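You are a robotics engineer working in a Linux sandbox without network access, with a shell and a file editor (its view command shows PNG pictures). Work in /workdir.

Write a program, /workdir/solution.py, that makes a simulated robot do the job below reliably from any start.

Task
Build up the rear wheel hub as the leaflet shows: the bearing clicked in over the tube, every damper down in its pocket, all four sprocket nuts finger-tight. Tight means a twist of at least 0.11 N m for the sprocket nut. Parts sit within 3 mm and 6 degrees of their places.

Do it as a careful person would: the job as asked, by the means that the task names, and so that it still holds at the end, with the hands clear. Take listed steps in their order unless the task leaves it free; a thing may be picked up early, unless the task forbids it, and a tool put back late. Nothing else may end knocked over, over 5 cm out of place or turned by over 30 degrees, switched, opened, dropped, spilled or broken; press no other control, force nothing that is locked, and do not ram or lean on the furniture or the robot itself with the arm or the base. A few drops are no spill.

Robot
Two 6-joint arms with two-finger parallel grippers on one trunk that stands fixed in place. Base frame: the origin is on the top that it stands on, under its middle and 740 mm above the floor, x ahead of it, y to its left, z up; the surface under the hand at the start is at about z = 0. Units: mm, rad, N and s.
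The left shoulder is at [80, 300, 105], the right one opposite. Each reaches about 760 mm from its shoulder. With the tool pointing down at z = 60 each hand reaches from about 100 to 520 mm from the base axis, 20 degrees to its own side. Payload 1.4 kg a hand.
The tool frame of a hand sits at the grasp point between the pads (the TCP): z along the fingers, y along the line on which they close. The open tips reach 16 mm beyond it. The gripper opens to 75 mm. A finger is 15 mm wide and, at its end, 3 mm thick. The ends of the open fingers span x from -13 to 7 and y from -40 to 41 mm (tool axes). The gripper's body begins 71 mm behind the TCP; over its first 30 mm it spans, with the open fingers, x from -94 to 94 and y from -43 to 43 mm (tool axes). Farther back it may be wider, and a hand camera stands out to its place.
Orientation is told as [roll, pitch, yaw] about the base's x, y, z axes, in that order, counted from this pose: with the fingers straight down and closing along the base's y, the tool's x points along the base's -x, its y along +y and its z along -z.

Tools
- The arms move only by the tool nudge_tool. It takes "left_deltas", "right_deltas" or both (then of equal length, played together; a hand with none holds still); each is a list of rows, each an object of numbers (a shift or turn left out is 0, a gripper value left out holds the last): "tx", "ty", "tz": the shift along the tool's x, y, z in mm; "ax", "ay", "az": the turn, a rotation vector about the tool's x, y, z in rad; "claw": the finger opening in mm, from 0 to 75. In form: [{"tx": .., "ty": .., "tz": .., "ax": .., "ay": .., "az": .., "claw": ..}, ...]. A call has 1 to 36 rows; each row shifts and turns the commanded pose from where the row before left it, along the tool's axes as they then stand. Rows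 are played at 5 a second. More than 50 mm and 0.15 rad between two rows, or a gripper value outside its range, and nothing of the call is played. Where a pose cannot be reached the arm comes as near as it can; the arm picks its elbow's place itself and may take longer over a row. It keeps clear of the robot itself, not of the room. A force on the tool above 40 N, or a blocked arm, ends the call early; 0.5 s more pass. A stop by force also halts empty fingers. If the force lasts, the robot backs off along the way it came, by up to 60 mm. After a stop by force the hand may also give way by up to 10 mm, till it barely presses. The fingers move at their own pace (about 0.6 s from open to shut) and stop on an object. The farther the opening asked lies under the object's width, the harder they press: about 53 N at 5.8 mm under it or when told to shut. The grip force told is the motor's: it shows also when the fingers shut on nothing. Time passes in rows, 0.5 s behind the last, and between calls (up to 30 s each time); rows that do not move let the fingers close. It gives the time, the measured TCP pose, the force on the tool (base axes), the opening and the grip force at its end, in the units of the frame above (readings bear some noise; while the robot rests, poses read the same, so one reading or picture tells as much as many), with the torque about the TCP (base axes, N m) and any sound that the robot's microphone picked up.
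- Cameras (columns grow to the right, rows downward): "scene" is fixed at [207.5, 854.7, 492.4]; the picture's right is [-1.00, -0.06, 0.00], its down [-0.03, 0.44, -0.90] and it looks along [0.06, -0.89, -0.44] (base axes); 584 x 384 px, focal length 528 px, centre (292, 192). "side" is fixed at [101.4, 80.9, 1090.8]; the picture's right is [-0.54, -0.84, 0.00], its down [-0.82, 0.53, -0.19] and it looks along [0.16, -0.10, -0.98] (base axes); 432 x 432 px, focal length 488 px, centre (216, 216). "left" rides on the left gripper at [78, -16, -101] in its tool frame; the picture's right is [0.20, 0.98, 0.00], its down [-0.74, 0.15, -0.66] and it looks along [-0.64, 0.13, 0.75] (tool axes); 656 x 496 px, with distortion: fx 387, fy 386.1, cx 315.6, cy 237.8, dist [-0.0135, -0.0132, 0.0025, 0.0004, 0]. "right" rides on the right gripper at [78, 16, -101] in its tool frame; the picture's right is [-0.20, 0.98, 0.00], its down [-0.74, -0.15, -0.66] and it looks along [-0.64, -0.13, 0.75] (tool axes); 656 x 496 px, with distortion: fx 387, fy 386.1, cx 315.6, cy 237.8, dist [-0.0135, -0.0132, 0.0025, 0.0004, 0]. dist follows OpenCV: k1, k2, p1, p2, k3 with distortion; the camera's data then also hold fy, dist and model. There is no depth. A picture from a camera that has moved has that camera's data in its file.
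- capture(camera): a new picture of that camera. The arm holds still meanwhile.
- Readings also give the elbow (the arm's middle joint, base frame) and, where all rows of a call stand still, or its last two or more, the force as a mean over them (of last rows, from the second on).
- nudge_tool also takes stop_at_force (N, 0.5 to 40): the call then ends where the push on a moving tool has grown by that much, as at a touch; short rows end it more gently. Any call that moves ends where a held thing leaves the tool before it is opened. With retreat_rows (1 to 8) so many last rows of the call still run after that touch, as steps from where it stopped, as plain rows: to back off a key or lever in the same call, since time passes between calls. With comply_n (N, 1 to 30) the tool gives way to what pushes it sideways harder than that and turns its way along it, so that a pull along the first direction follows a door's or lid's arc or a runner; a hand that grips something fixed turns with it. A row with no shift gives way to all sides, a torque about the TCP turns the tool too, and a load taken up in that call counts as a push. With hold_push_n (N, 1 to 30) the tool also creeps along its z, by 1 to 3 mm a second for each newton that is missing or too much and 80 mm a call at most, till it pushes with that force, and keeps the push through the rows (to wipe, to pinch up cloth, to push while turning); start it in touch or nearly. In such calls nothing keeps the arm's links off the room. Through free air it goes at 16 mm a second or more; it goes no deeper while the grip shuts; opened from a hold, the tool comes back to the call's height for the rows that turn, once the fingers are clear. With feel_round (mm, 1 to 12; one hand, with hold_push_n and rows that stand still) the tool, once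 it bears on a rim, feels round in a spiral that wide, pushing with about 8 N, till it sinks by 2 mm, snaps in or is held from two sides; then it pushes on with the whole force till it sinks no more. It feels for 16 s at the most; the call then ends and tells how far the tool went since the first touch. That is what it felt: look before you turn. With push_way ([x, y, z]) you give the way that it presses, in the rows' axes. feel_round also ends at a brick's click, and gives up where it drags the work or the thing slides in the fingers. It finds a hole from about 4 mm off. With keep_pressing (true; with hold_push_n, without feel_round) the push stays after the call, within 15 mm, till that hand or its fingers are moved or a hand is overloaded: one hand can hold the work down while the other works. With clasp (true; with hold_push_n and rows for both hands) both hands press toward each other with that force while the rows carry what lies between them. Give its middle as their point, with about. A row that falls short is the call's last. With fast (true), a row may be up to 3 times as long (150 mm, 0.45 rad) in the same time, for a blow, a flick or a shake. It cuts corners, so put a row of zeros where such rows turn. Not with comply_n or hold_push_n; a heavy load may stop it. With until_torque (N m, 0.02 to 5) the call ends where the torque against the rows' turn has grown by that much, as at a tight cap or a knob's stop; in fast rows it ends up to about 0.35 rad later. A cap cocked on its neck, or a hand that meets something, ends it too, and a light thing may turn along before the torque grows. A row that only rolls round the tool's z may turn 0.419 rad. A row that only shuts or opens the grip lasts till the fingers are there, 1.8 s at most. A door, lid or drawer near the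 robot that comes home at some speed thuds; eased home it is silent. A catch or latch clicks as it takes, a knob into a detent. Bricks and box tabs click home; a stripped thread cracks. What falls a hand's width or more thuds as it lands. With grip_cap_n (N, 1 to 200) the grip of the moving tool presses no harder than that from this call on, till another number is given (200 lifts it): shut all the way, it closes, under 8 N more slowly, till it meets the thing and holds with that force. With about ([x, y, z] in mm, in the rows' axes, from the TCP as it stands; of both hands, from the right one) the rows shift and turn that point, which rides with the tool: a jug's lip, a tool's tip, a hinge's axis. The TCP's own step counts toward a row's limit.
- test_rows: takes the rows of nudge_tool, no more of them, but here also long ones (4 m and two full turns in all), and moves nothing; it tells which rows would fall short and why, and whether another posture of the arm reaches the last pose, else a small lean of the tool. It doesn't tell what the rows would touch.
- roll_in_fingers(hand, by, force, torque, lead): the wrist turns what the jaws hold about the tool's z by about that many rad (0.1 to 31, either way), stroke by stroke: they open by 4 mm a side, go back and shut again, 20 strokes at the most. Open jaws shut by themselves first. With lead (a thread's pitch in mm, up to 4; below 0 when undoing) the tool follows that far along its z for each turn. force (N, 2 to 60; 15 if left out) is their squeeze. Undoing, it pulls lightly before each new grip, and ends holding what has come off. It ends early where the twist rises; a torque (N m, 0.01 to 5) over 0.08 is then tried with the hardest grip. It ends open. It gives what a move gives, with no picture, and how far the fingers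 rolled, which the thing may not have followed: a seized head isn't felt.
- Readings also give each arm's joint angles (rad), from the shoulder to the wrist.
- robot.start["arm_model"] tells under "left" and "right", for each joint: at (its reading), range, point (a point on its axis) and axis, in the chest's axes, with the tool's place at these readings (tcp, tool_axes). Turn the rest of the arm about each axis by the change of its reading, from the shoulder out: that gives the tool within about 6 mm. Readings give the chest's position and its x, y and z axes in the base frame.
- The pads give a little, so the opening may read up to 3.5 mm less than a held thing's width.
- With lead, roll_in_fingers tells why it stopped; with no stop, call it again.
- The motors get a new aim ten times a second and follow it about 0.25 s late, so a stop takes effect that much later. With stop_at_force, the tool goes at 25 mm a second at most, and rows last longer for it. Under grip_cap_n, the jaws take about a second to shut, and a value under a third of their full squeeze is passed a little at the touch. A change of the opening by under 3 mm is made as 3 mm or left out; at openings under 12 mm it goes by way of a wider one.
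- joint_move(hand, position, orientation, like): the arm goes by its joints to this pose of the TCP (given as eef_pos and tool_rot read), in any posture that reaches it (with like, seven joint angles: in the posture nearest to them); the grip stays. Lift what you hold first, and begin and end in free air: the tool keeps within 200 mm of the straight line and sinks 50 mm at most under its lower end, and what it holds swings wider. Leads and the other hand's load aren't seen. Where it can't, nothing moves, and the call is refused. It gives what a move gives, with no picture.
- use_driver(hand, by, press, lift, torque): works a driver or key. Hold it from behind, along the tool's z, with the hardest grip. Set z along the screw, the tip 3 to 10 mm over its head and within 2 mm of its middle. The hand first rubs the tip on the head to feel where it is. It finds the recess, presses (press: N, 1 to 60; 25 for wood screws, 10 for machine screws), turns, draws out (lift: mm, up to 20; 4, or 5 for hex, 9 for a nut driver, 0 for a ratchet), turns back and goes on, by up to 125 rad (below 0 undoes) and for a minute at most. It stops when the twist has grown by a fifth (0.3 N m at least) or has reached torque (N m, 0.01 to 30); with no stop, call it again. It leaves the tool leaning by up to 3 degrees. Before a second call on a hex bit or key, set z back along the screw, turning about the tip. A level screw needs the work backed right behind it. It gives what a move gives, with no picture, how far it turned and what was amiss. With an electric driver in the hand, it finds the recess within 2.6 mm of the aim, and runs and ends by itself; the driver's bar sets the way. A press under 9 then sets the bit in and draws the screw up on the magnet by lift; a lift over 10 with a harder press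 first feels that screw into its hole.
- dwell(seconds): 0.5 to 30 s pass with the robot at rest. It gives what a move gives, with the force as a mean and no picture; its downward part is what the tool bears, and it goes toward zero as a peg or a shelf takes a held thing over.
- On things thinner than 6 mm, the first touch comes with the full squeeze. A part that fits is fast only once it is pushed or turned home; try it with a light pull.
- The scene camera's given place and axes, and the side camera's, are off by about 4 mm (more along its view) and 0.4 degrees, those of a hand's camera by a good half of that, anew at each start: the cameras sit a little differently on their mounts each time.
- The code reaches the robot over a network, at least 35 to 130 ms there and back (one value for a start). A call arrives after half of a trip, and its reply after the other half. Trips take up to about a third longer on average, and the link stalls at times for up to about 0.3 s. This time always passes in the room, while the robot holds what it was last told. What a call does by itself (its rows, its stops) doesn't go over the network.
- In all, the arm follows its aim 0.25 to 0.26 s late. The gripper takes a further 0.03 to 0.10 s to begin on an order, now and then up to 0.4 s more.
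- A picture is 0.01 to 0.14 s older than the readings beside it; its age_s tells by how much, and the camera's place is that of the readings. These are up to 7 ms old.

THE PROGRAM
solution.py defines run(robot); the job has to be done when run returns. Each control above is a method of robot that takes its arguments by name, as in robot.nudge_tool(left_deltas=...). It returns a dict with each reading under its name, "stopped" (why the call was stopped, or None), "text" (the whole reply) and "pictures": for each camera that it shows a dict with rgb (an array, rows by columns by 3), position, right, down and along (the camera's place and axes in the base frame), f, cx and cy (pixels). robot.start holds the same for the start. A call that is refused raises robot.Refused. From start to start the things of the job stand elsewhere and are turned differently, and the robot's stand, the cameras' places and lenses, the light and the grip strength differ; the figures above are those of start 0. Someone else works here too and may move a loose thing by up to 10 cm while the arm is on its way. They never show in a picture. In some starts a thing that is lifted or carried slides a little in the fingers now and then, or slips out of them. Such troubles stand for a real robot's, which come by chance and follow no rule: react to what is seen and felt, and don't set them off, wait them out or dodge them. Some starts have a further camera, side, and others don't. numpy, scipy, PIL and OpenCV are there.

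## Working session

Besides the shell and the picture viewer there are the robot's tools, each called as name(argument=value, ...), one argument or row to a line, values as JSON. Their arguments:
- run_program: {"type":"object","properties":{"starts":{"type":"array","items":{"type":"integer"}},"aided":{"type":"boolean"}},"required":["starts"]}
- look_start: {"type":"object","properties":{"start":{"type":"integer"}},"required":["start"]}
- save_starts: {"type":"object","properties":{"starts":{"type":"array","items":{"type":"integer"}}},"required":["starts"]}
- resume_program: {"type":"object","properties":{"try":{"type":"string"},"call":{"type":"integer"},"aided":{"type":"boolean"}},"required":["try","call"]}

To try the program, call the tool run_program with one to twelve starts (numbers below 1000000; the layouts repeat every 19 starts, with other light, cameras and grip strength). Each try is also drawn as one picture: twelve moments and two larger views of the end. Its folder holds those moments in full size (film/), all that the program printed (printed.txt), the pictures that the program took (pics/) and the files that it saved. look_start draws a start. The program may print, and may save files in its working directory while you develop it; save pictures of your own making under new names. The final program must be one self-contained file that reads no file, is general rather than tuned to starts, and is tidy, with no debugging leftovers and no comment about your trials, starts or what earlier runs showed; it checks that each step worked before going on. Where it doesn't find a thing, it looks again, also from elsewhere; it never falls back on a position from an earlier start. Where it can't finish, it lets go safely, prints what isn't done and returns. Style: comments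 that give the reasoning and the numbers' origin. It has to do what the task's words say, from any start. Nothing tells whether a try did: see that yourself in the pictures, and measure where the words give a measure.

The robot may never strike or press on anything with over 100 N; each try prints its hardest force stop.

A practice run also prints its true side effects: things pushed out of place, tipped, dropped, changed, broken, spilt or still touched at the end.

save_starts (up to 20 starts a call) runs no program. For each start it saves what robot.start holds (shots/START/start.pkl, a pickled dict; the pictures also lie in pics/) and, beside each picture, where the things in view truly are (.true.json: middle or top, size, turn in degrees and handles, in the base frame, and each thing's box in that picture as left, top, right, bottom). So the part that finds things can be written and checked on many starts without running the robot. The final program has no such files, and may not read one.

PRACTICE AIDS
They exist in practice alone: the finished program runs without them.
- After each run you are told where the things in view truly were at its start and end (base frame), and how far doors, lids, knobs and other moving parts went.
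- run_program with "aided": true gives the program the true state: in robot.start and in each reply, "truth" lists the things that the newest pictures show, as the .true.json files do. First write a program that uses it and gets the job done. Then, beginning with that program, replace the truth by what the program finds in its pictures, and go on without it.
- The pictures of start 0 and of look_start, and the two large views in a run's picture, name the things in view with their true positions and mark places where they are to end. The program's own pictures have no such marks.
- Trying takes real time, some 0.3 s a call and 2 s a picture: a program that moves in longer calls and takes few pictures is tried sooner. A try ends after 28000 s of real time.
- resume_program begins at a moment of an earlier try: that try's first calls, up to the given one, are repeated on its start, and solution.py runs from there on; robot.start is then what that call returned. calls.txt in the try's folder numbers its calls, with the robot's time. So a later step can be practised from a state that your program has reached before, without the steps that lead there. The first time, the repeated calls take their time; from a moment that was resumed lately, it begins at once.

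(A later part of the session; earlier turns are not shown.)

View /workdir/v/side_a.png

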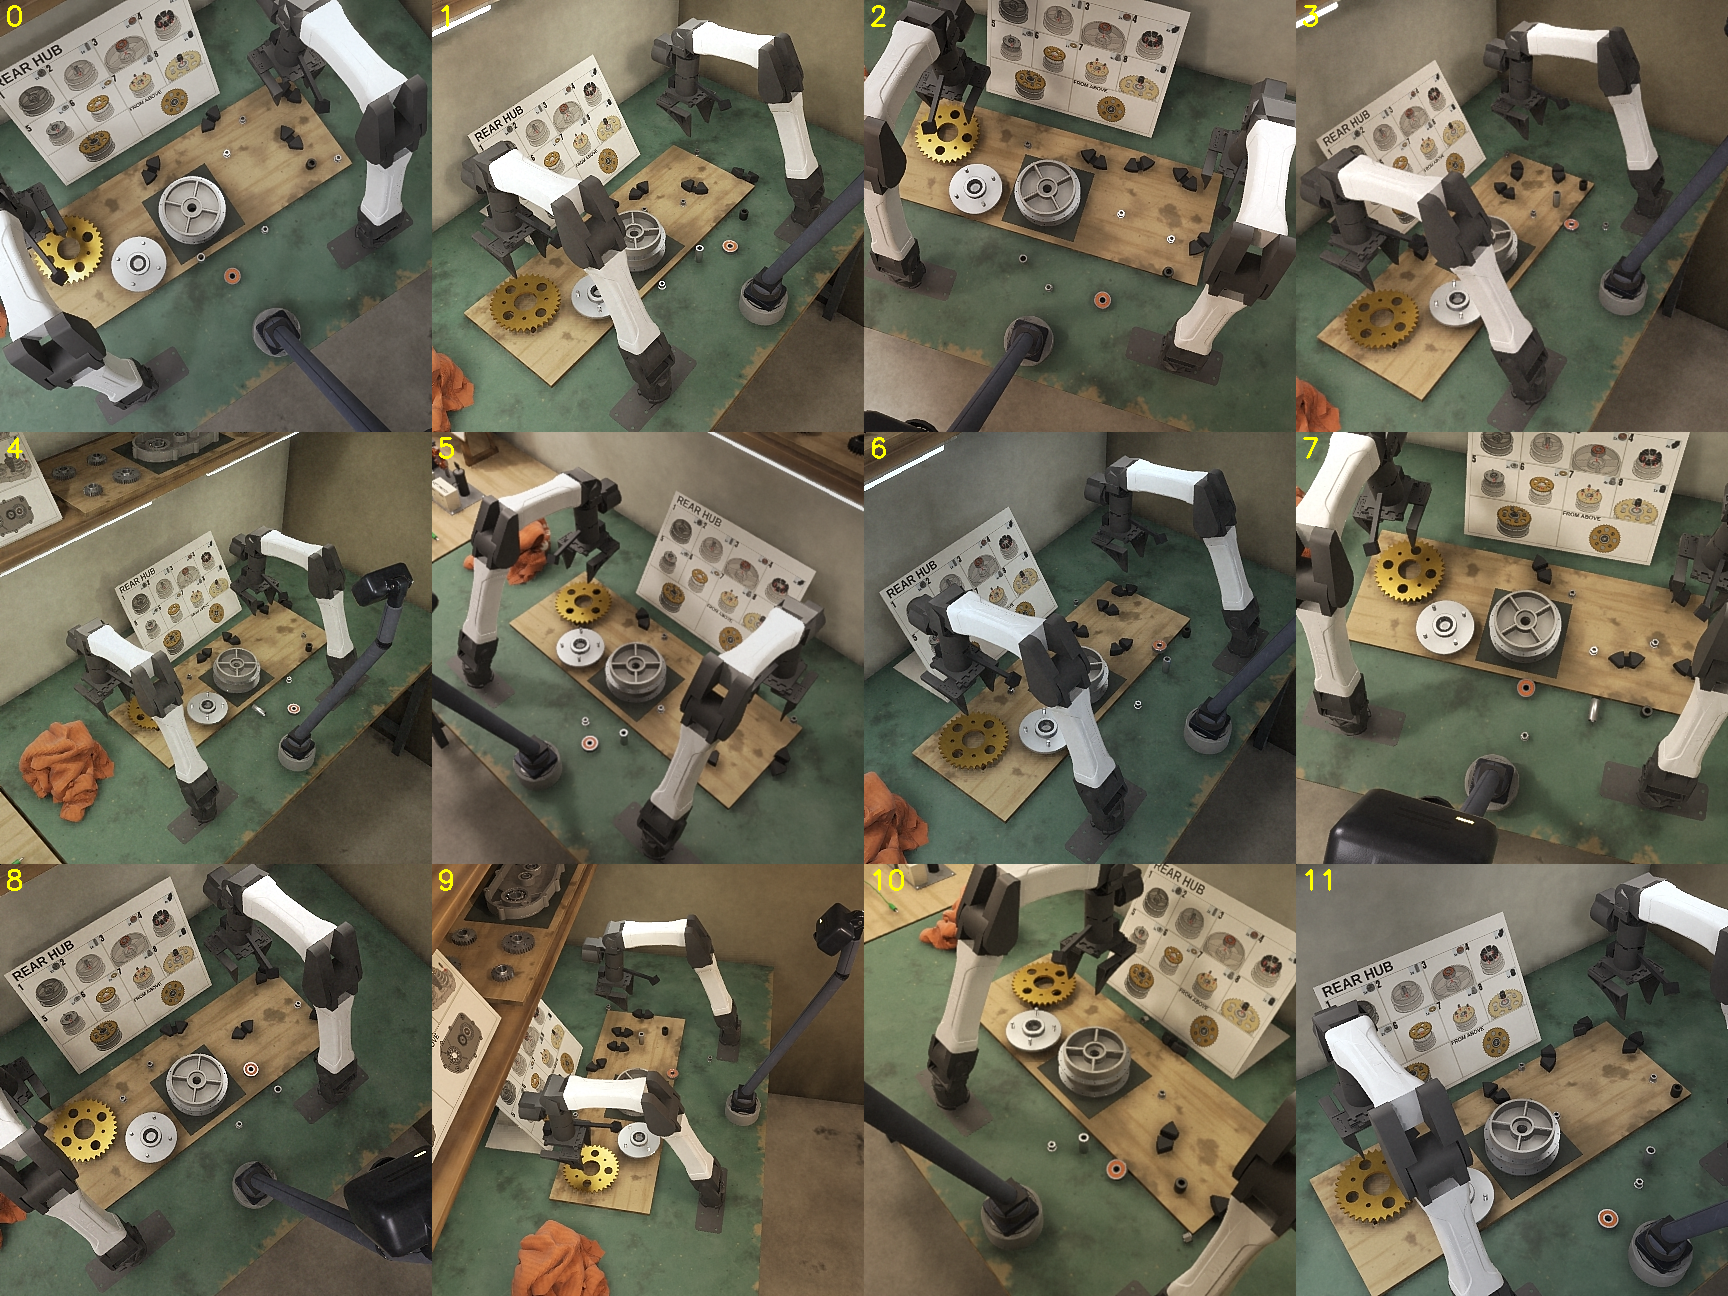

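View /workdir/v/scene_a.png

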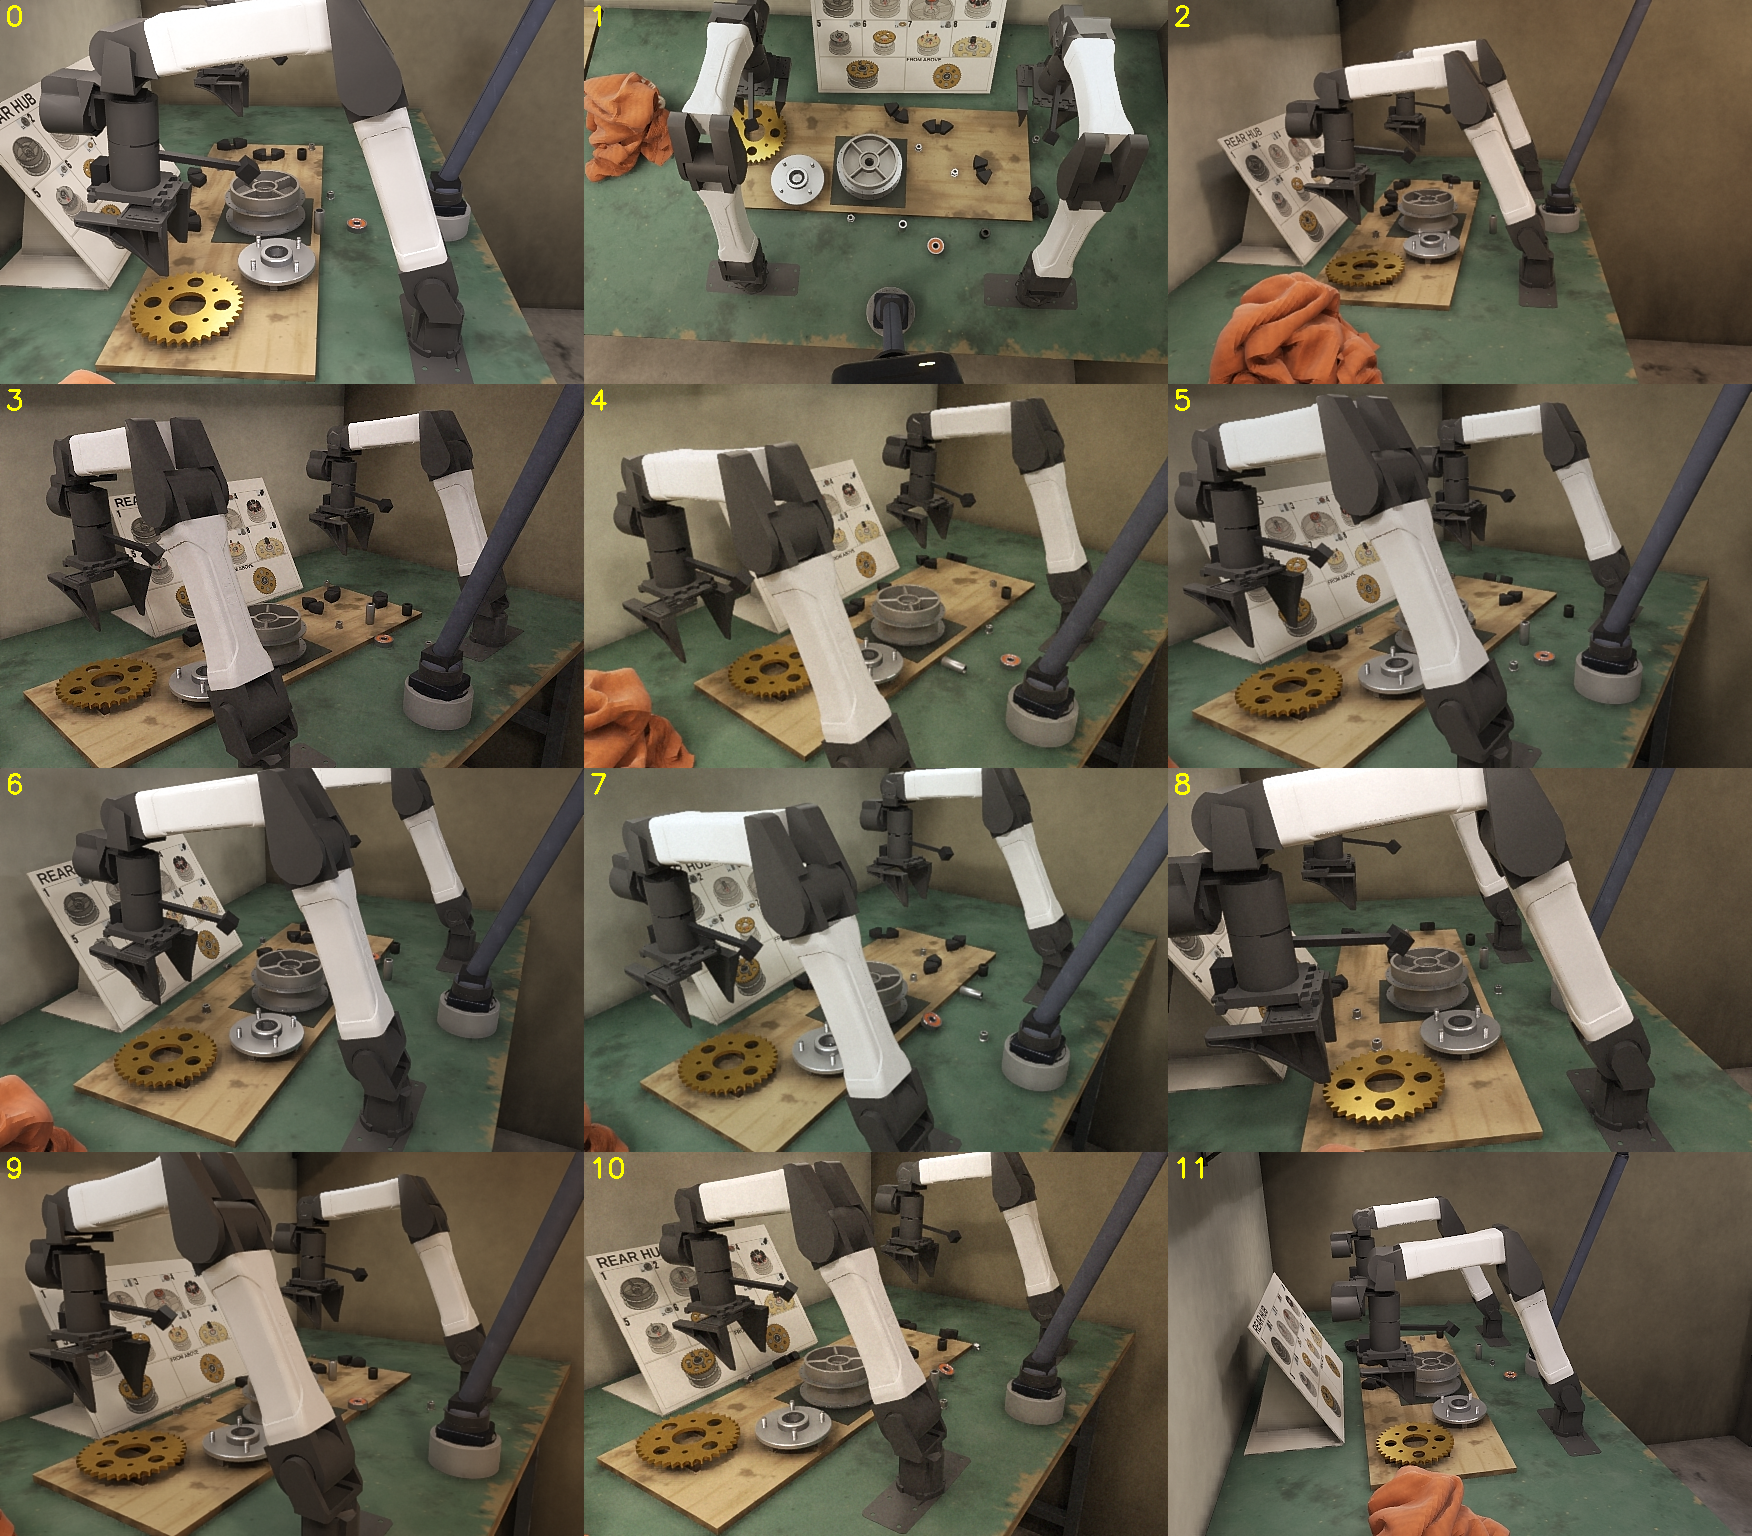

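```bash
cd /workdir; cat > tr.py <<'E'
import json,glob,numpy as np
def truth(s):
    out={}
    for f in glob.glob(f'/workdir/shots/{s}/pics/*.true.json'):
        for t in json.load(open(f))['things']:
            out[(t['name'],tuple(t['centre']))]=t
    return sorted(out.values(),key=lambda t:t['name'])
if __name__=='__main__':
  for s in range(19):
    print('---',s)
    short={'black rubber damper':'D','sprocket nut':'N','long distance tube':'TUBE','sprocket carrier':'CAR','gold sprocket':'SPR','short black axle collar':'COL','orange wheel bearing':'BRG','rear wheel hub':'HUB','hub parts board':'BOARD'}
    l=[]
    for t in truth(s):
        if t['name'] in short:
            l.append('%s(%d,%d,%d y%d%s)'%(short[t['name']],*t['centre'],t.get('yaw',0),' t%d'%t['tilt'] if t.get('tilt') else ''))
        elif 'shirt' not in t['name']: l.append(str(t))
    print(' '.join(l))
E
python3 tr.py; python3 -c "
import pickle
for s in range(19):
    d=pickle.load(open(f'shots/{s}/start.pkl','rb'))
    print(s,d['left_eef_pos'],d['right_eef_pos'],d['chest position'],[(c,p['rgb'].shape[:2],p['f'],p['position'].tolist()) for c,p in d['pictures'].items() if c in('left','scene')], list(d['pictures']))
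"
```

```text
--- 0
D(478,-142,22 y29) D(449,37,22 y-144) D(339,-272,22 y-81) D(435,-333,22 y110) SPR(392,282,29 y-90) BOARD(350,10,13 y-90) TUBE(217,50,34 y-81) BRG(149,13,6 y-129) HUB(315,10,49 y-90) COL(263,-274,24 y-95) CAR(280,170,33 y-90) N(390,-129,19 y40) N(439,-205,19 y172) N(197,-106,7 y-58) N(242,-336,19 y88)
--- 1
D(463,2,22 y144) D(430,-95,22 y-2) D(328,-197,22 y109) D(256,-323,17 y-67 t25) SPR(392,332,29 y-90) BOARD(350,60,13 y-90) TUBE(185,-19,22 y-82) BRG(148,-94,6 y-161) HUB(315,60,49 y-90) COL(180,-202,12 y69) CAR(280,220,33 y-90) N(319,-135,19 y179) N(377,-51,19 y-150) N(203,97,7 y-133) N(417,-330,7 y-48)
--- 2
D(431,-15,22 y162) D(448,-117,22 y-152) D(445,-228,22 y149) D(307,-295,22 y-122) SPR(392,332,29 y-90) {'name': 'hub leaflet', 'centre': [628.0, 82.0, 133.0], 'size': [420.0, 193.0, 265.0], 'yaw': -90.0, 'tilt': 0, 'foot_top_z': [0.0, 265.0], 'box': [-32, 216, 275, 508]} BOARD(350,60,13 y-90) TUBE(158,65,22 y-9) BRG(127,-122,6 y-49) HUB(315,60,49 y-90) COL(223,-241,24 y-22) CAR(280,220,33 y-90) N(323,-109,19 y165) N(422,146,19 y130) N(119,-3,7 y-15) N(299,-231,19 y25)
--- 3
D(395,-152,22 y80) D(452,125,22 y-143) D(312,-286,22 y34) D(411,-238,22 y-152) SPR(392,332,29 y-90) {'name': 'hub leaflet', 'centre': [622.0, -48.0, 133.0], 'size': [420.0, 193.0, 265.0], 'yaw': -91.0, 'tilt': 0, 'foot_top_z': [0.0, 265.0], 'box': [-32, 173, 111, 506]} BOARD(350,60,13 y-90) TUBE(260,-179,34 y53) BRG(196,-139,6 y105) HUB(315,60,49 y-90) COL(232,-274,24 y103) CAR(280,220,33 y-90) N(291,-117,19 y6) N(124,-184,7 y-138) N(477,-292,19 y-113)
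--- 4
D(451,-82,22 y-175) D(444,-199,22 y-81) D(478,-393,22 y82) D(444,-476,16 y-105 t24) SPR(392,182,29 y-90) {'name': 'hub leaflet', 'centre': [619.0, -135.0, 133.0], 'size': [420.0, 193.0, 265.0], 'yaw': -87.0, 'tilt': 0, 'foot_top_z': [0.0, 265.0], 'box': [-32, 171, 36, 329]} BOARD(350,-90,13 y-90) TUBE(179,-45,9 y90 t90) BRG(109,-122,6 y-48) HUB(315,-90,49 y-90) COL(234,-347,24 y61) CAR(280,70,33 y-90) N(197,-205,7 y68) N(286,-386,19 y149)
--- 5
D(463,129,22 y-34) D(495,-188,17 y-6 t35) D(283,-247,22 y160) D(375,-375,17 y112 t22) SPR(392,282,29 y-90) BOARD(350,10,13 y-90) TUBE(178,-86,22 y-45) BRG(119,-36,6 y-120) HUB(315,10,49 y-90) COL(152,-260,12 y-69) CAR(280,170,33 y-90) N(293,-93,19 y42) N(460,50,19 y-12) N(153,16,7 y-100) N(484,-334,19 y-142)
--- 6
D(426,-86,22 y96) D(300,-101,22 y162) D(412,-202,22 y-90) D(415,-291,22 y-44) SPR(392,332,29 y-90) {'name': 'hub leaflet', 'centre': [627.0, 71.0, 133.0], 'size': [420.0, 193.0, 265.0], 'yaw': -89.0, 'tilt': 0, 'foot_top_z': [0.0, 265.0], 'box': [-32, 172, 266, 508]} BOARD(350,60,13 y-90) TUBE(175,-115,22 y116) BRG(224,-163,18 y-161) HUB(315,60,49 y-90) COL(197,-256,12 y27) CAR(280,220,33 y-90) N(499,-14,8 y-12 t101) N(428,172,19 y-175) N(169,20,7 y-124) N(504,-184,7 y-61)
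--- 7
D(461,5,22 y-55) D(299,-205,22 y12) D(480,-290,22 y121) D(308,-335,22 y169) SPR(392,282,29 y-90) BOARD(350,10,13 y-90) TUBE(185,-161,9 y90 t90) BRG(198,-20,12 y81 t21) HUB(315,10,49 y-90) COL(204,-261,12 y142) CAR(280,170,33 y-90) N(305,-137,19 y170) N(422,-69,19 y-31) N(103,-39,7 y161) N(350,-256,19 y-70)
--- 8
D(316,-225,22 y2) D(428,-89,22 y-22) D(415,-374,22 y29) D(234,-415,21 y3 t19) SPR(342,232,29 y-90) BOARD(300,-40,13 y-90) TUBE(137,-184,22 y159) BRG(221,-172,18 y138) HUB(265,-40,49 y-90) COL(142,-328,12 y116) CAR(230,120,33 y-90) N(353,119,19 y-137) N(386,16,19 y94) N(133,-64,7 y45) N(287,-386,19 y4)
--- 9
D(462,-95,22 y-50) D(412,-186,22 y90) D(412,-252,22 y-90) D(359,-350,22 y92) SPR(392,282,29 y-90) BOARD(350,10,13 y-90) TUBE(342,-222,34 y-73) BRG(223,-101,18 y140) HUB(315,10,49 y-90) COL(273,-279,24 y-73) CAR(280,170,33 y-90) N(474,32,19 y71) N(481,105,19 y149) N(115,-198,7 y-15) N(487,-384,7 y-42)
--- 10
D(495,107,17 y-4 t36) D(310,-54,22 y114) D(283,-222,19 y177 t16) D(404,-232,10 y65) SPR(392,432,29 y-90) {'name': 'hub leaflet', 'centre': [623.0, 179.0, 133.0], 'size': [420.0, 193.0, 265.0], 'yaw': -90.0, 'tilt': 0, 'foot_top_z': [0.0, 265.0], 'box': [-32, 174, 377, 508]} BOARD(350,160,13 y-90) TUBE(183,35,22 y89) BRG(198,-41,12 y1 t21) HUB(315,160,49 y-90) COL(257,-139,24 y69) CAR(280,320,33 y-90) N(506,208,8 y-3 t101) N(378,27,19 y-14) N(140,76,7 y-170) N(204,-209,8 y75 t97)
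--- 11
D(448,32,22 y-72) D(463,-119,22 y-129) D(499,-248,17 y25 t23) D(389,-303,22 y14) SPR(392,332,29 y-90) {'name': 'hub leaflet', 'centre': [625.0, 60.0, 133.0], 'size': [420.0, 193.0, 265.0], 'yaw': -90.0, 'tilt': 0, 'foot_top_z': [0.0, 265.0], 'box': [-32, 194, 243, 508]} BOARD(350,60,13 y-90) TUBE(150,-120,22 y-130) BRG(101,24,6 y-102) HUB(315,60,49 y-90) COL(233,-279,24 y-116) CAR(280,220,33 y-90) N(479,-58,19 y86) N(330,-37,19 y176) N(123,-73,7 y179) N(289,-269,19 y-4)
--- 12
D(317,-168,22 y-14) D(460,46,22 y-80) D(469,-240,22 y174) D(383,-287,22 y79) SPR(392,332,29 y-90) {'name': 'hub leaflet', 'centre': [620.0, 44.0, 133.0], 'size': [420.0, 193.0, 265.0], 'yaw': -91.0, 'tilt': 0, 'foot_top_z': [0.0, 265.0], 'box': [-32, 249, 241, 508]} BOARD(350,60,13 y-90) TUBE(152,-115,22 y-136) BRG(199,-140,12 y-90 t22) HUB(315,60,49 y-90) COL(244,-273,24 y79) CAR(280,220,33 y-90) N(462,148,19 y62) N(499,-330,7 y105)
--- 13
D(480,-66,22 y179) D(412,-136,22 y90) D(385,-214,22 y-173) D(453,-331,17 y-147 t14) SPR(392,332,29 y-90) {'name': 'hub leaflet', 'centre': [625.0, 60.0, 133.0], 'size': [420.0, 193.0, 265.0], 'yaw': -90.0, 'tilt': 0, 'foot_top_z': [0.0, 265.0], 'box': [-32, 188, 253, 508]} BOARD(350,60,13 y-90) TUBE(179,98,22 y-96) BRG(129,-28,6 y-112) HUB(315,60,49 y-90) COL(280,-252,24 y178) CAR(280,220,33 y-90) N(500,26,7 y-75) N(412,72,19 y174) N(201,45,7 y111) N(439,-265,19 y62)
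--- 14
D(388,-122,22 y38) D(460,1,22 y-118) D(291,-301,22 y-171) D(449,-274,22 y114) SPR(392,332,29 y-90) {'name': 'hub leaflet', 'centre': [616.0, 62.0, 133.0], 'size': [420.0, 193.0, 265.0], 'yaw': -89.0, 'tilt': 0, 'foot_top_z': [0.0, 265.0], 'box': [-32, 196, 242, 508]} BOARD(350,60,13 y-90) TUBE(182,-61,22 y26) BRG(201,-163,13 y-42 t24) HUB(315,60,49 y-90) COL(224,-215,24 y-21) CAR(280,220,33 y-90) N(477,121,19 y-34) N(473,-128,19 y-76) N(255,-60,19 y9) N(337,-307,19 y-85)
--- 15
D(434,-2,22 y-149) D(412,-236,22 y90) D(505,-356,16 y-32 t19) D(274,-430,17 y149 t18) SPR(392,232,29 y-90) BOARD(350,-40,13 y-90) TUBE(218,-106,34 y20) BRG(137,-48,6 y50) HUB(315,-40,49 y-90) COL(184,-348,12 y111) CAR(280,120,33 y-90) N(471,-110,19 y117) N(309,-221,19 y93) N(236,-194,19 y23) N(292,-355,19 y-68)
--- 16
D(392,-5,22 y134) D(259,-246,22 y175) D(249,-426,16 y-114 t22) D(439,-432,10 y109) SPR(342,232,29 y-90) BOARD(300,-40,13 y-90) TUBE(127,-103,9 y91 t90) BRG(89,-64,6 y94) HUB(265,-40,49 y-90) COL(227,-318,24 y169) CAR(230,120,33 y-90) N(384,84,19 y-7) N(384,-117,19 y-101) N(120,7,7 y161) N(454,-285,7 y-91)
--- 17
D(472,72,22 y36) D(402,-154,22 y-111) D(359,-327,15 y89 t25) D(268,-286,22 y-95) SPR(392,332,29 y-90) {'name': 'hub leaflet', 'centre': [625.0, 60.0, 133.0], 'size': [420.0, 193.0, 265.0], 'yaw': -90.0, 'tilt': 0, 'foot_top_z': [0.0, 265.0], 'box': [-32, 233, 254, 508]} BOARD(350,60,13 y-90) TUBE(176,36,22 y174) BRG(169,95,6 y-136) HUB(315,60,49 y-90) COL(170,-223,12 y178) CAR(280,220,33 y-90) N(483,-108,19 y170) N(499,-157,7 y-162) N(183,-112,7 y-29) N(377,-283,19 y-22)
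--- 18
D(498,6,19 y-19 t52) D(373,-153,22 y-163) D(270,-319,18 y113 t30) D(475,-202,22 y-57) SPR(392,332,29 y-90) {'name': 'hub leaflet', 'centre': [625.0, 60.0, 133.0], 'size': [420.0, 193.0, 265.0], 'yaw': -90.0, 'tilt': 0, 'foot_top_z': [0.0, 265.0], 'box': [-32, 178, 257, 508]} BOARD(350,60,13 y-90) TUBE(179,89,22 y-57) BRG(143,-27,6 y71) HUB(315,60,49 y-90) COL(186,-231,11 y90 t90) CAR(280,220,33 y-90) N(460,-94,19 y-4) N(381,-82,19 y-72) N(231,-146,19 y-27) N(442,-332,7 y88)
0 [397.3, 298.0, 132.0] [398.2, -298.2, 130.8] [0.1, 0.1, 105.0] [('scene', (384, 584), 527.5, [207.5, 854.7, 492.4]), ('left', (496, 656), 387.0, [319.1, 280.9, 233.0])] ['scene', 'right', 'left', 'side']
1 [398.6, 298.2, 126.1] [398.5, -297.8, 130.8] [-0.0, 0.0, 105.1] [('scene', (384, 584), 483.0, [-70.0, 24.5, 1053.4]), ('left', (496, 656), 387.0, [320.5, 282.3, 226.6])] ['scene', 'right', 'left', 'side']
2 [398.4, 298.1, 131.5] [398.4, -297.9, 130.9] [-0.1, 0.1, 105.1] [('scene', (384, 584), 527.5, [108.2, 1234.2, 489.1]), ('left', (496, 656), 387.0, [320.2, 282.1, 232.2])] ['scene', 'right', 'left', 'side']
3 [399.0, 297.6, 131.2] [398.1, -298.3, 130.9] [-0.1, -0.1, 105.0] [('scene', (384, 584), 527.5, [-333.6, 651.2, 449.4]), ('left', (496, 656), 387.0, [320.8, 281.9, 231.5])] ['scene', 'right', 'left', 'side']
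4 [398.7, 297.8, 132.2] [397.5, -297.9, 131.3] [-0.1, -0.1, 104.9] [('scene', (384, 584), 527.5, [-225.2, 648.7, 529.9]), ('left', (496, 656), 387.0, [320.6, 281.3, 232.8])] ['scene', 'right', 'left', 'side']
5 [398.2, 297.5, 128.4] [398.9, -297.4, 130.8] [-0.2, -0.1, 105.0] [('scene', (384, 584), 527.5, [-169.9, 759.0, 415.6]), ('left', (496, 656), 387.0, [319.6, 281.9, 228.9])] ['scene', 'right', 'left', 'side']
6 [397.0, 298.0, 131.9] [399.1, -298.0, 130.8] [-0.1, 0.0, 105.1] [('scene', (384, 584), 527.5, [-65.0, 853.1, 488.0]), ('left', (496, 656), 387.0, [319.2, 281.3, 233.1])] ['scene', 'right', 'left', 'side']
7 [398.0, 297.9, 135.6] [399.6, -298.0, 130.4] [0.0, -0.1, 105.1] [('scene', (384, 584), 527.5, [-176.7, 709.1, 536.9]), ('left', (496, 656), 387.0, [320.1, 282.1, 236.3])] ['scene', 'right', 'left', 'side']
8 [398.9, 298.0, 122.6] [396.9, -298.5, 130.9] [-0.1, -0.2, 105.0] [('scene', (384, 584), 521.0, [325.9, 800.4, 420.2]), ('left', (496, 656), 387.0, [320.5, 281.4, 223.1])] ['scene', 'right', 'left', 'side']
9 [398.6, 297.5, 121.5] [397.8, -298.4, 130.8] [-0.1, -0.1, 104.9] [('scene', (384, 584), 527.5, [-176.0, 749.0, 363.8]), ('left', (496, 656), 387.0, [320.5, 281.8, 221.9])] ['scene', 'right', 'left', 'side']
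10 [399.2, 297.3, 120.8] [397.7, -297.8, 130.8] [-0.1, 0.2, 105.1] [('scene', (384, 584), 527.5, [-236.7, 844.9, 459.5]), ('left', (496, 656), 387.0, [320.9, 281.8, 221.2])] ['scene', 'right', 'left', 'side']
11 [397.8, 298.1, 131.5] [398.7, -298.2, 130.7] [-0.1, -0.2, 105.0] [('scene', (384, 584), 527.5, [500.6, 1217.4, 577.3]), ('left', (496, 656), 387.0, [317.9, 281.9, 231.1])] ['scene', 'right', 'left', 'side']
12 [399.4, 298.0, 120.0] [397.4, -297.7, 131.6] [-0.0, 0.0, 105.1] [('scene', (384, 584), 527.5, [-279.9, 836.2, 391.1]), ('left', (496, 656), 387.0, [321.0, 281.6, 220.1])] ['scene', 'right', 'left', 'side']
13 [398.0, 297.9, 131.7] [399.8, -298.2, 130.5] [0.1, 0.0, 104.8] [('scene', (384, 584), 527.5, [-243.3, 785.8, 485.3]), ('left', (496, 656), 387.0, [320.2, 282.4, 232.3])] ['scene', 'right', 'left', 'side']
14 [397.9, 298.8, 119.8] [399.8, -298.5, 130.7] [0.0, -0.1, 104.9] [('scene', (384, 584), 527.5, [-423.6, 642.2, 401.6]), ('left', (496, 656), 387.0, [319.6, 282.0, 220.9])] ['scene', 'right', 'left', 'side']
15 [399.6, 297.7, 119.0] [399.2, -297.9, 130.3] [0.1, 0.1, 105.1] [('scene', (384, 584), 527.5, [244.3, 811.7, 325.4]), ('left', (496, 656), 387.0, [321.1, 282.1, 219.2])] ['scene', 'right', 'left', 'side']
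16 [399.1, 297.8, 131.7] [398.1, -298.1, 130.7] [-0.1, 0.1, 105.1] [('scene', (384, 584), 527.5, [239.5, 842.1, 470.0]), ('left', (496, 656), 387.0, [319.8, 281.8, 232.2])] ['scene', 'right', 'left', 'side']
17 [399.7, 298.0, 111.7] [399.5, -298.0, 130.6] [0.0, -0.2, 105.0] [('scene', (384, 584), 527.5, [-370.2, 640.2, 472.4]), ('left', (496, 656), 387.0, [321.3, 281.9, 211.8])] ['scene', 'right', 'left', 'side']
18 [397.5, 297.8, 132.3] [396.8, -297.9, 131.0] [0.4, -0.1, 104.9] [('scene', (384, 584), 527.5, [-347.3, 715.9, 407.6]), ('left', (496, 656), 387.0, [319.8, 282.1, 233.6])] ['scene', 'right', 'left', 'side']
```

```bash
cd /workdir; cat > base0.py <<'E'
import numpy as np, cv2, pickle
from scipy.spatial.transform import Rotation as Rot
R0=np.diag([-1.,1,-1])
def rpy(r,p,y): return Rot.from_euler('xyz',[r,p,y]).as_matrix()@R0
class Arm:
    def __init__(s,robot,hand):
        s.robot=robot; s.hand=hand; s.take(robot.start); s.cp=s.p.copy(); s.cR=s.R.copy()
    def take(s,r):
        s.r=r; h=s.hand
        s.p=np.array(r[h+'_eef_pos'],float); s.R=rpy(*r[h+'_tool_rot']); s.q=np.array(r[h+'_joint angles'])
        s.F=np.array(r[h+'_contact_force']); s.T=np.array(r[h+'_ft_torque']); s.w=r[h+'_gripper_width']
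    def rows(s,p,R,step=40,turn=0.13):
        dp=np.array(p,float)-s.cp; rv=Rot.from_matrix(s.cR.T@R).as_rotvec()
        n=max(1,int(np.ceil(max(np.linalg.norm(dp)/step,np.linalg.norm(rv)/turn))))
        out=[]; Rc=s.cR.copy()
        for i in range(n):
            t=Rc.T@dp/n; a=rv/n
            out.append(dict(tx=t[0],ty=t[1],tz=t[2],ax=a[0],ay=a[1],az=a[2]))
            Rc=Rc@Rot.from_rotvec(a).as_matrix()
        return [{k:float(v) for k,v in r.items()} for r in out]
    def move(s,p,R=None,claw=None,step=40,show=True,**kw):
        R=s.cR if R is None else R
        rows=s.rows(p,R,step)
        if claw is not None: rows[0]['claw']=claw
        r=s.robot.nudge_tool(**{s.hand+'_deltas':rows},**kw)
        s.cp=np.array(p,float); s.cR=R; s.take(r)
        if show: print(s.hand,'t',r['time_s'],'cmd',s.cp.round(1),'err',(s.p-s.cp).round(1),'rot',np.degrees(Rot.from_matrix(s.R@R.T).as_rotvec()).round(1),'F',s.F,'w',s.w,'q',s.q.round(2),r['stopped'],list(r.get('pictures',{})))
        return r
E
cp base0.py solution.py; cat >> solution.py <<'E'
def run(robot):
    L=Arm(robot,'left'); R=Arm(robot,'right')
    r=R.move([380,-280,220])
    print(r['text']); print(r.keys())
    for y in (-130,-20,90):
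        for x,z in ((520,215),(470,140)):
            R.move([x,y,z],rpy(0,-0.75,0.2))
            r=robot.capture(camera='right')
    print(r['text'])
    R.move([380,0,220],rpy(0,0,0))
    for x,y,z in ((330,10,140),(300,10,140),(300,10,110),(280,-270,100),(300,-270,60),(450,-300,70),(420,-130,60)):
        R.move([R.cp[0],R.cp[1],max(z,R.cp[2])])
        R.move([x,y,R.cp[2]],rpy(0,0,0))
        R.move([x,y,z],rpy(0,0,0))
        r=robot.capture(camera='right')
    R.move([380,-280,220])
    for x,y,z in ((310,170,140),(310,170,90),(420,280,140),(420,280,90),(190,30,120)):
        L.move([L.cp[0],L.cp[1],160])
        L.move([x,y,160],rpy(0,0,0))
        L.move([x,y,z],rpy(0,0,0))
        r=robot.capture(camera='left')
    L.move([L.cp[0],L.cp[1],160])
E
```

```text
(no output)
```

run_program(
  starts=[0],
  aided=true,
)

```text
start 0: the program ran to its end; ended at 51 s after 64 calls; force stops 2, the hardest at 50 N; side effects: none; picture: runs/002_start0/film.png
truly, at the start (base frame, mm): long distance tube middle [217.0, 50.0, 34.0], turned -81.0 degrees; black rubber damper middle [478.0, -142.0, 22.0], turned 29.0 degrees; black rubber damper middle [449.0, 37.0, 22.0], turned -144.0 degrees; black rubber damper middle [339.0, -272.0, 22.0], turned -81.0 degrees; black rubber damper middle [435.0, -333.0, 22.0], turned 110.0 degrees; sprocket carrier middle [280.0, 170.0, 33.0], turned -90.0 degrees; gold sprocket middle [392.0, 282.0, 29.0], turned -90.0 degrees; short black axle collar middle [263.0, -274.0, 24.0], turned -95.0 degrees; orange wheel bearing middle [149.0, 13.0, 6.0], turned -129.0 degrees; sprocket nut middle [390.0, -129.0, 19.0], turned 40.0 degrees; sprocket nut middle [439.0, -205.0, 19.0], turned 172.0 degrees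; sprocket nut middle [197.0, -106.0, 7.0], turned -58.0 degrees; sprocket nut middle [242.0, -336.0, 19.0], turned 88.0 degrees; orange shop t-shirt middle [408.0, 583.0, 44.0], its own corners (two of the hem, then the upper outer ends) [[400.0, 677.0, 3.0], [426.0, 573.0, 2.0], [279.0, 664.0, 12.0], [467.0, 652.0, 1.0]], the middle of its top edge [376.0, 473.0, 5.0], 12% lying open; rear wheel hub middle [315.0, 10.0, 49.0], turned -90.0 degrees; hub parts board middle [350.0, 10.0, 13.0], turned -90.0 degrees
truly, at the end (base frame, mm): long distance tube middle [217.0, 50.0, 34.0], turned -81.0 degrees; black rubber damper middle [478.0, -142.0, 22.0], turned 29.0 degrees; black rubber damper middle [449.0, 37.0, 22.0], turned -144.0 degrees; black rubber damper middle [339.0, -272.0, 22.0], turned -82.0 degrees; black rubber damper middle [435.0, -333.0, 22.0], turned 110.0 degrees; sprocket carrier middle [280.0, 170.0, 33.0], turned -90.0 degrees; gold sprocket middle [392.0, 282.0, 29.0], turned -90.0 degrees; short black axle collar middle [263.0, -274.0, 24.0], turned -95.0 degrees; orange wheel bearing middle [149.0, 13.0, 6.0], turned -129.0 degrees; sprocket nut middle [390.0, -129.0, 19.0], turned 40.0 degrees; sprocket nut middle [439.0, -205.0, 19.0], turned 172.0 degrees; sprocket nut middle [197.0, -106.0, 7.0], turned -58.0 degrees; sprocket nut middle [242.0, -336.0, 19.0], turned 88.0 degrees; rear wheel hub middle [316.0, 7.0, 49.0], turned -93.0 degrees; hub parts board middle [350.0, 10.0, 13.0], turned -90.0 degrees; hub leaflet middle [625.0, 10.0, 133.0], turned -90.0 degrees
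6.8 -2.3] rot [  2.1 -17.9   2.9] F [-1.3  0.5 -3.3] w 75.0 q [ 0.02  0.27  0.    1.13  1.43  1.53 -0.02] None []
left t 35.1 cmd [397.3 298.  160. ] err [-1.2 -0.2 -5.6] rot [0. 0. 0.] F [-5.9  0.  -3.8] w 75.0 q [0.   0.44 0.   1.16 1.54 1.57 0.01] None []
left t 36.5 cmd [310. 170. 160.] err [-0.4  1.  -6.6] rot [-0.1 -0.4 -0.3] F [ 5.8 -1.8  2. ] w 75.0 q [0.42 0.19 0.   1.51 1.44 1.57 0.41] None []
left t 37.3 cmd [310. 170. 140.] err [-0.9  0.3 -6.2] rot [-0.1 -0.2 -0.3] F [ 2.5 -2.   1.8] w 75.0 q [0.42 0.18 0.   1.59 1.36 1.57 0.41] None []
left t 38.2 cmd [310. 170. 160.] err [-1.5  0.  -6.3] rot [-0.2 -0.4 -0.2] F [-3.3  2.1 -1.9] w 75.0 q [0.42 0.18 0.   1.51 1.44 1.57 0.41] None []
left t 39.0 cmd [310. 170. 160.] err [-1.4  0.  -6.2] rot [-0.2 -0.4 -0.3] F [-2.6  0.5 -1.3] w 75.0 q [0.42 0.18 0.   1.51 1.44 1.57 0.41] None []
left t 40.0 cmd [310. 170.  90.] err [-1.  -1.3 -3.9] rot [-0.2 -0.4 -0.2] F [ 1.  -0.2  1.6] w 75.0 q [0.42 0.19 0.   1.77 1.17 1.57 0.42] None []
left t 41.1 cmd [310. 170. 160.] err [-2.6 -0.8 -5.4] rot [-0.2 -0.3 -0.2] F [-3.2  1.5 -3.1] w 75.0 q [0.42 0.18 0.   1.51 1.44 1.57 0.42] None []
left t 42.5 cmd [420. 280. 160.] err [-22.5 -19.8  -5.7] rot [ 0.2 -0.4  0.1] F [-3.6  0.3 -1.9] w 75.0 q [0.1  0.45 0.   1.15 1.53 1.58 0.11] None []
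left t 43.3 cmd [420. 280. 140.] err [-22.  -20.5  -7.1] rot [ 0.2 -0.3  0. ] F [4.6 0.1 1.9] w 75.0 q [0.11 0.44 0.   1.25 1.44 1.58 0.11] None []
left t 44.2 cmd [420. 280. 160.] err [-22.  -21.   -7.3] rot [ 0.2 -0.5 -0.1] F [-5.7  2.1 -3.2] w 75.0 q [0.11 0.45 0.   1.16 1.52 1.58 0.11] None []
left t 45.0 cmd [420. 280. 160.] err [-21.9 -20.5  -7.2] rot [ 0.2 -0.5  0. ] F [-2.8  0.2 -1.5] w 75.0 q [0.11 0.45 0.   1.16 1.52 1.58 0.11] None []
left t 46.0 cmd [420. 280.  90.] err [-22.8 -21.4  -6.9] rot [ 0.2 -0.6 -0.2] F [1.9 0.3 1.5] w 75.0 q [0.11 0.43 0.   1.47 1.24 1.58 0.11] None []
left t 47.2 cmd [420. 280. 160.] err [-22.2 -21.2  -8.1] rot [ 0.2 -0.4 -0.1] F [-5.6  1.1 -3.4] w 75.0 q [0.11 0.45 0.   1.16 1.52 1.58 0.11] None []
left t 49.6 cmd [190.  30. 160.] err [-20.4 -22.4  -9.7] rot [-0.2 -0.2 -0.2] F [-1.3  5.3 -1.7] w 75.0 q [1.09 0.22 0.   1.48 1.44 1.57 1.08] None []
left t 50.4 cmd [190.  30. 120.] err [-19.2 -21.2  -8.9] rot [ 0.  -0.1  0. ] F [ 0.9 -1.1  1.6] w 75.0 q [1.08 0.22 0.   1.64 1.28 1.57 1.08] None []
left t 51.3 cmd [190.  30. 160.] err [-20.7 -21.6  -8.9] rot [-0.1 -0.1 -0.2] F [-1.7  5.3 -2.8] w 75.0 q [1.09 0.22 0.   1.47 1.44 1.57 1.08] None []
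```

```bash
cd /workdir; ls runs runs/002_start0 runs/002_start0/*/ | head -90; head -c 6000 runs/002_start0/printed.txt; head -c 1500 runs/002_start0/calls.txt
```

```text
runs:
002_start0

runs/002_start0:
calls.txt
film
film.png
pics
printed.txt
solution.py

runs/002_start0/film/:
00_0s.png
01_6s.png
02_11s.png
03_17s.png
04_23s.png
05_28s.png
06_28s.png
07_34s.png
08_40s.png
09_45s.png
10_50s.png
11_51s.png

runs/002_start0/pics/:
000_left.json
000_left.png
000_right.json
000_right.png
000_scene.json
000_scene.png
000_side.json
000_side.png
003_right.json
003_right.png
005_right.json
005_right.png
008_right.json
008_right.png
010_right.json
010_right.png
012_right.json
012_right.png
014_right.json
014_right.png
020_right.json
020_right.png
025_right.json
025_right.png
029_right.json
029_right.png
034_right.json
034_right.png
038_right.json
038_right.png
043_right.json
043_right.png
047_right.json
047_right.png
053_left.json
053_left.png
058_left.json
058_left.png
062_left.json
062_left.png
067_left.json
067_left.png
072_left.json
072_left.png
right t 1.0 cmd [ 380. -280.  220.] err [ 10.9 -11.8 -62.7] rot [ 0.1 -0.4  0.2] F [ 0.5 -0.4 -0.3] w 75.0 q [0.02 0.41 0.   1.19 1.53 1.57 0.02] None []
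time_s: 1.0
left_eef_pos: [397.3, 297.9, 132.0]
left_tool_rot: [-0.002, 0.002, 0.003]
left_contact_force: [-0.3, -0.7, -0.3]
left_ft_torque: [0.01, -0.02, 0.0]
left_gripper_width: 75.0
left_gripper_force: 0.0
left_joint angles: [0.005, 0.433, 0.0, 1.267, 1.442, 1.569, 0.007]
left_elbow: [191.0, 298.9, 345.0]
right_eef_pos: [390.9, -291.8, 157.3]
right_tool_rot: [0.002, -0.007, 0.002]
right_contact_force: [0.5, -0.4, -0.3]
right_ft_torque: [0.0, -0.01, 0.03]
right_gripper_width: 75.0
right_gripper_force: 0.0
right_joint angles: [0.021, 0.414, 0.0, 1.192, 1.527, 1.569, 0.019]
right_elbow: [185.8, -297.1, 347.0]
right hand out of reach, approached as far as the arm can: row 2 (row 2: joint 4 at its end (1 is at the shoulder); short by 33.0 mm and 0.0 rad)
right joints allow a turn about the tool's z of: [2.094, -2.094]
chest position: [0.1, 0.1, 105.0]
chest axes: [[1.0, 0.0, 0.0], [0.0, 1.0, 0.0], [0.0, 0.0, 1.0]]
dict_keys(['stopped', 'text', 'time_s', 'left_eef_pos', 'left_tool_rot', 'left_contact_force', 'left_ft_torque', 'left_gripper_width', 'left_gripper_force', 'left_joint angles', 'left_elbow', 'right_eef_pos', 'right_tool_rot', 'right_contact_force', 'right_ft_torque', 'right_gripper_width', 'right_gripper_force', 'right_joint angles', 'right_elbow', 'right hand out of reach, approached as far as the arm can', "right joints allow a turn about the tool's z of", 'chest position', 'chest axes', 'truth', 'pictures'])
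right t 2.8 cmd [ 520. -130.  215.] err [ 10.3 -11.8 -63.3] rot [ 0.2 -0.5 -0.1] F [4.  1.6 1.8] w 75.0 q [0.35 0.35 0.   1.44 0.59 1.67 0.11] None []
right t 4.1 cmd [ 470. -130.  140.] err [ 11.7 -12.9 -63.9] rot [ 0.1 -0.4  0.1] F [ 3.9  1.2 -0.6] w 75.0 q [0.39 0.23 0.   1.91 0.26 1.7  0.14] None []
right t 5.6 cmd [520. -20. 215.] err [ 11.9 -12.3 -60.6] rot [ 0.2 -0.6  0.3] F [-5.7 -4.8 -2.9] w 75.0 q [0.57 0.58 0.   1.09 0.74 1.82 0.27] None []
right t 7.0 cmd [470. -20. 140.] err [ 12.2 -12.1 -62.5] rot [ 0.1 -0.4  0.2] F [4.5 3.9 0.9] w 75.0 q [0.64 0.43 0.   1.62 0.38 1.86 0.32] None []
right t 8.5 cmd [520.  90. 215.] err [  1.3 -24.7 -74.5] rot [-0.5  0.2  0.2] F [ 4.5  3.8 -0.2] w 75.0 q [0.74 1.01 0.   0.36 1.1  1.93 0.41] None []
right t 9.8 cmd [470.  90. 140.] err [ 12.7 -26.2 -56.1] rot [ 0.6 -2.6  0.6] F [ 1.7 -7.4 11.9] w 75.0 q [0.8  0.67 0.   1.24 0.53 1.98 0.44] None []
taken
right t 11.5 cmd [380.   0. 220.] err [ 27.8  -5.4 -91. ] rot [  1.  -11.2   2.6] F [4.1 4.2 2.6] w 75.0 q [0.68 0.83 0.   0.61 1.53 1.68 0.63] None []
right t 12.3 cmd [380.   0. 220.] err [ 27.4  -5.6 -92.1] rot [  0.9 -11.1   2.6] F [2.4 1.  1.6] w 75.0 q [0.68 0.83 0.   0.61 1.53 1.68 0.63] None []
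right t 13.3 cmd [330.  10. 220.] err [  27.4   -5.7 -101.5] rot [  1.3 -11.    2.6] F [1.2 1.9 0.1] w 75.0 q [0.77 0.61 0.   1.03 1.34 1.68 0.72] None []
right t 14.3 cmd [330.  10. 140.] err [ 27.7  -6.8 -34.7] rot [  2.1 -11.5   2.4] F [-4.9 -4.2  4.1] w 74.9 q [0.77 0.58 0.   1.13 1.25 1.68 0.72] stopped in row 2 (right hand): the force on the tool passed its limit at 50 N (the readings are from after the stop); the commanded pose is now the measured one []
right t 15.2 cmd [330.  10. 140.] err [ 27.7  -6.7 -34.7] rot [  2.1 -11.5   2.5] F [-5.  -4.4  3.8] w 75.0 q [0.77 0.58 0.   1.13 1.25 1.68 0.72] None []
right t 16.1 cmd [300.  10. 140.] err [ 51.1  -5.6 -34.9] rot [  2.3 -17.8   3.1] F [ 6.1  0.1 14.7] w 75.0 q [0.81 0.48 0.   1.3  1.12 1.76 0.74] None []
right t 16.9 cmd [300.  10. 140.] err [ 51.   -5.7 -35. ] rot [  2.2 -17.8   3.2] F [ 5.8  0.2 14.1] w 75.0 q [0.81 0.48 0.   1.3  1.12 1.76 0.74] None []
right t 17.8 cmd [300.  10. 140.] err [ 51.   -5.7 -35. ] rot [  2.2 -17.8   3.2] F [ 5.3 -0.3 14.8] w 75.0 q [0.81 0.48 0.   1.3  1.12 1.76 0.74] None []
right t 18.6 cmd [300.  10. 140.] err [ 50.9  -5.7 -35. ] rot [  2.2 -17.8   3.2] F [ 6.4  1.1 14.3] w 75.0 q [0.81 0.48 0.   1.3  1.12 1.76 0.74] None []
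right t 19.6 cmd [300.  10. 110.] err [54.8 -6.5 -4.2] rot [  2.6 -19.4   3. ] F [-3.4 -3.3  7.2] w 74.9 q [0.81 0.46 0.   1.33 1.08 1.78 0.73] stopped in row 1 (right hand): the force on the tool passed its limit at 45 N (the readings are from after the stop); the commanded pose is now the measured one []
right t 20.5 cmd [300.  10. 110.] err [54.8 -6.4 -4.2] rot [  2.6 -19.4   3. ] F [-3.2 -3.6  7.4] w 75.0 q [0.81 0.46 0.   1.33 1.08 1.77 0.73] None []
right t 22.7 cmd [ 280. -270.  110.] err [ 68.4  -7.1 -25.2] rot [  2.2 -17.8   2.9] F [2.5 0.2 1.8] w 75.0 q [ 0.06 -0.04  0.    2.02  0.85  1.54  0.01] None []
right t 23.5 cmd [ 280. -270.  100.] err [ 71.6  -7.1 -24.3] rot [  2.1 -17.8   2.9] F [-0.3 -0.2  1.1] w 75.0 q [ 0.06 -0.02  0.    2.04  0.81  1.54  0.01] None []
right t 24.4 cmd [ 280. -270.  100.] err [ 71.6  -7.1 -24.3] rot [  2.1 -17.8   2.9] F [ 0.2 -0.4  0.2] w 75.0 q [ 0.06 -0.02  0.    2.04  0.81  1.54  0.01] None []
right t 25.2 cmd [ 300. -270.  100.] err [ 70.7  -5.8 -18.5] rot [  2.1 -18.1   3.1] F [-3.8  0.2 -0.9] w 75.0 q [0.06 0.04 0.   1.95 0.83 1.54 0.01] None []
right t 26.0 cmd [ 300. -270.   60.] err [ 82.5  -3.8 -16. ] rot [  2.2 -17.9   3.2] F [0.4 0.3 2.1] w 75.0 q [0.07 0.12 0.   2.02 0.69 1.54 0.02] None []
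right t 26.9 cmd [ 300. -270.   70.] err [ 78.6  -4.6 -18.9] rot [  2.2 -17.8   3.1] F [ 2.5  0.9 -1.3] w 75.0 q [0.06 0.1  0.   2.01 0.72 1.54 0.02] None []
right t 28.3 cmd [ 450. -300.   70.] err [75.   5.1 28.8] rot [  2.2 -17.9   2.9] F [-7.5  0.9 -3.7] w 75.0 q [-0.    0.66  0.    1.04  1.13  1.52 -0.04] None []
right t 29.1 cmd [ 450. -300.   70.] err [75.2  5.  29.1] rot [  2.2 -17.9   2.9] F [-3.4  0.  -2.2] w 75.0 q [-0.    0.66  0.    1.04  1.13  1.52 -0.04] None []
right t 30.0 cmd [ 450. -300.   70.] err [75.3  5.  29.1] rot [  2.2 -17.9   2.9] F [-3.6  0.7 -1.5] w 75.0 q [-0.    0.66  0.    1.04  1.13  1.52 -0.04] None []
right t 31.6 cmd [ 420. -130.   70.]1 1.0 s nudge_tool
2 2.8 s nudge_tool
3 2.9 s capture
4 4.1 s nudge_tool
5 4.2 s capture
6 5.6 s nudge_tool
7 5.7 s capture
8 7.0 s nudge_tool
9 7.0 s capture
10 8.5 s nudge_tool
11 8.6 s capture
12 9.8 s nudge_tool
13 9.9 s capture
14 11.5 s nudge_tool
15 12.3 s nudge_tool
16 13.3 s nudge_tool
17 14.3 s nudge_tool
18 14.4 s capture
19 15.2 s nudge_tool
20 16.1 s nudge_tool
21 16.9 s nudge_tool
22 17.0 s capture
23 17.8 s nudge_tool
24 18.6 s nudge_tool
25 19.6 s nudge_tool
26 19.7 s capture
27 20.5 s nudge_tool
28 22.7 s nudge_tool
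29 23.5 s nudge_tool
30 23.6 s capture
31 24.4 s nudge_tool
32 25.2 s nudge_tool
33 26.0 s nudge_tool
34 26.1 s capture
35 26.9 s nudge_tool
36 28.3 s nudge_tool
37 29.1 s nudge_tool
38 29.2 s capture
39 30.0 s nudge_tool
40 31.6 s nudge_tool
41 32.4 s nudge_tool
42 32.5 s capture
43 34.3 s nudge_tool
44 35.1 s nudge_tool
45 36.5 s nudge_tool
46 37.3 s nudge_tool
47 37.4 s capture
48 38.2 s nudge_tool
49 39.0 s nudge_tool
50 40.0 s nudge_tool
51 40.1 s capture
52 41.1 s nudge_tool
53 42.5 s nudge_tool
54 43.3 s nudge_tool
55 43.4 s capture
56 44.2 s nudge_tool
57 45.0 s nudge_tool
58 46.0 s nudge_tool
59 46.1 s capture
60 47.2 s nudge_tool
61 49.6 s nudge_tool
62 50.4 s nudge_tool
63 50.5 s capture
64 51.3 s nudge_tool
```

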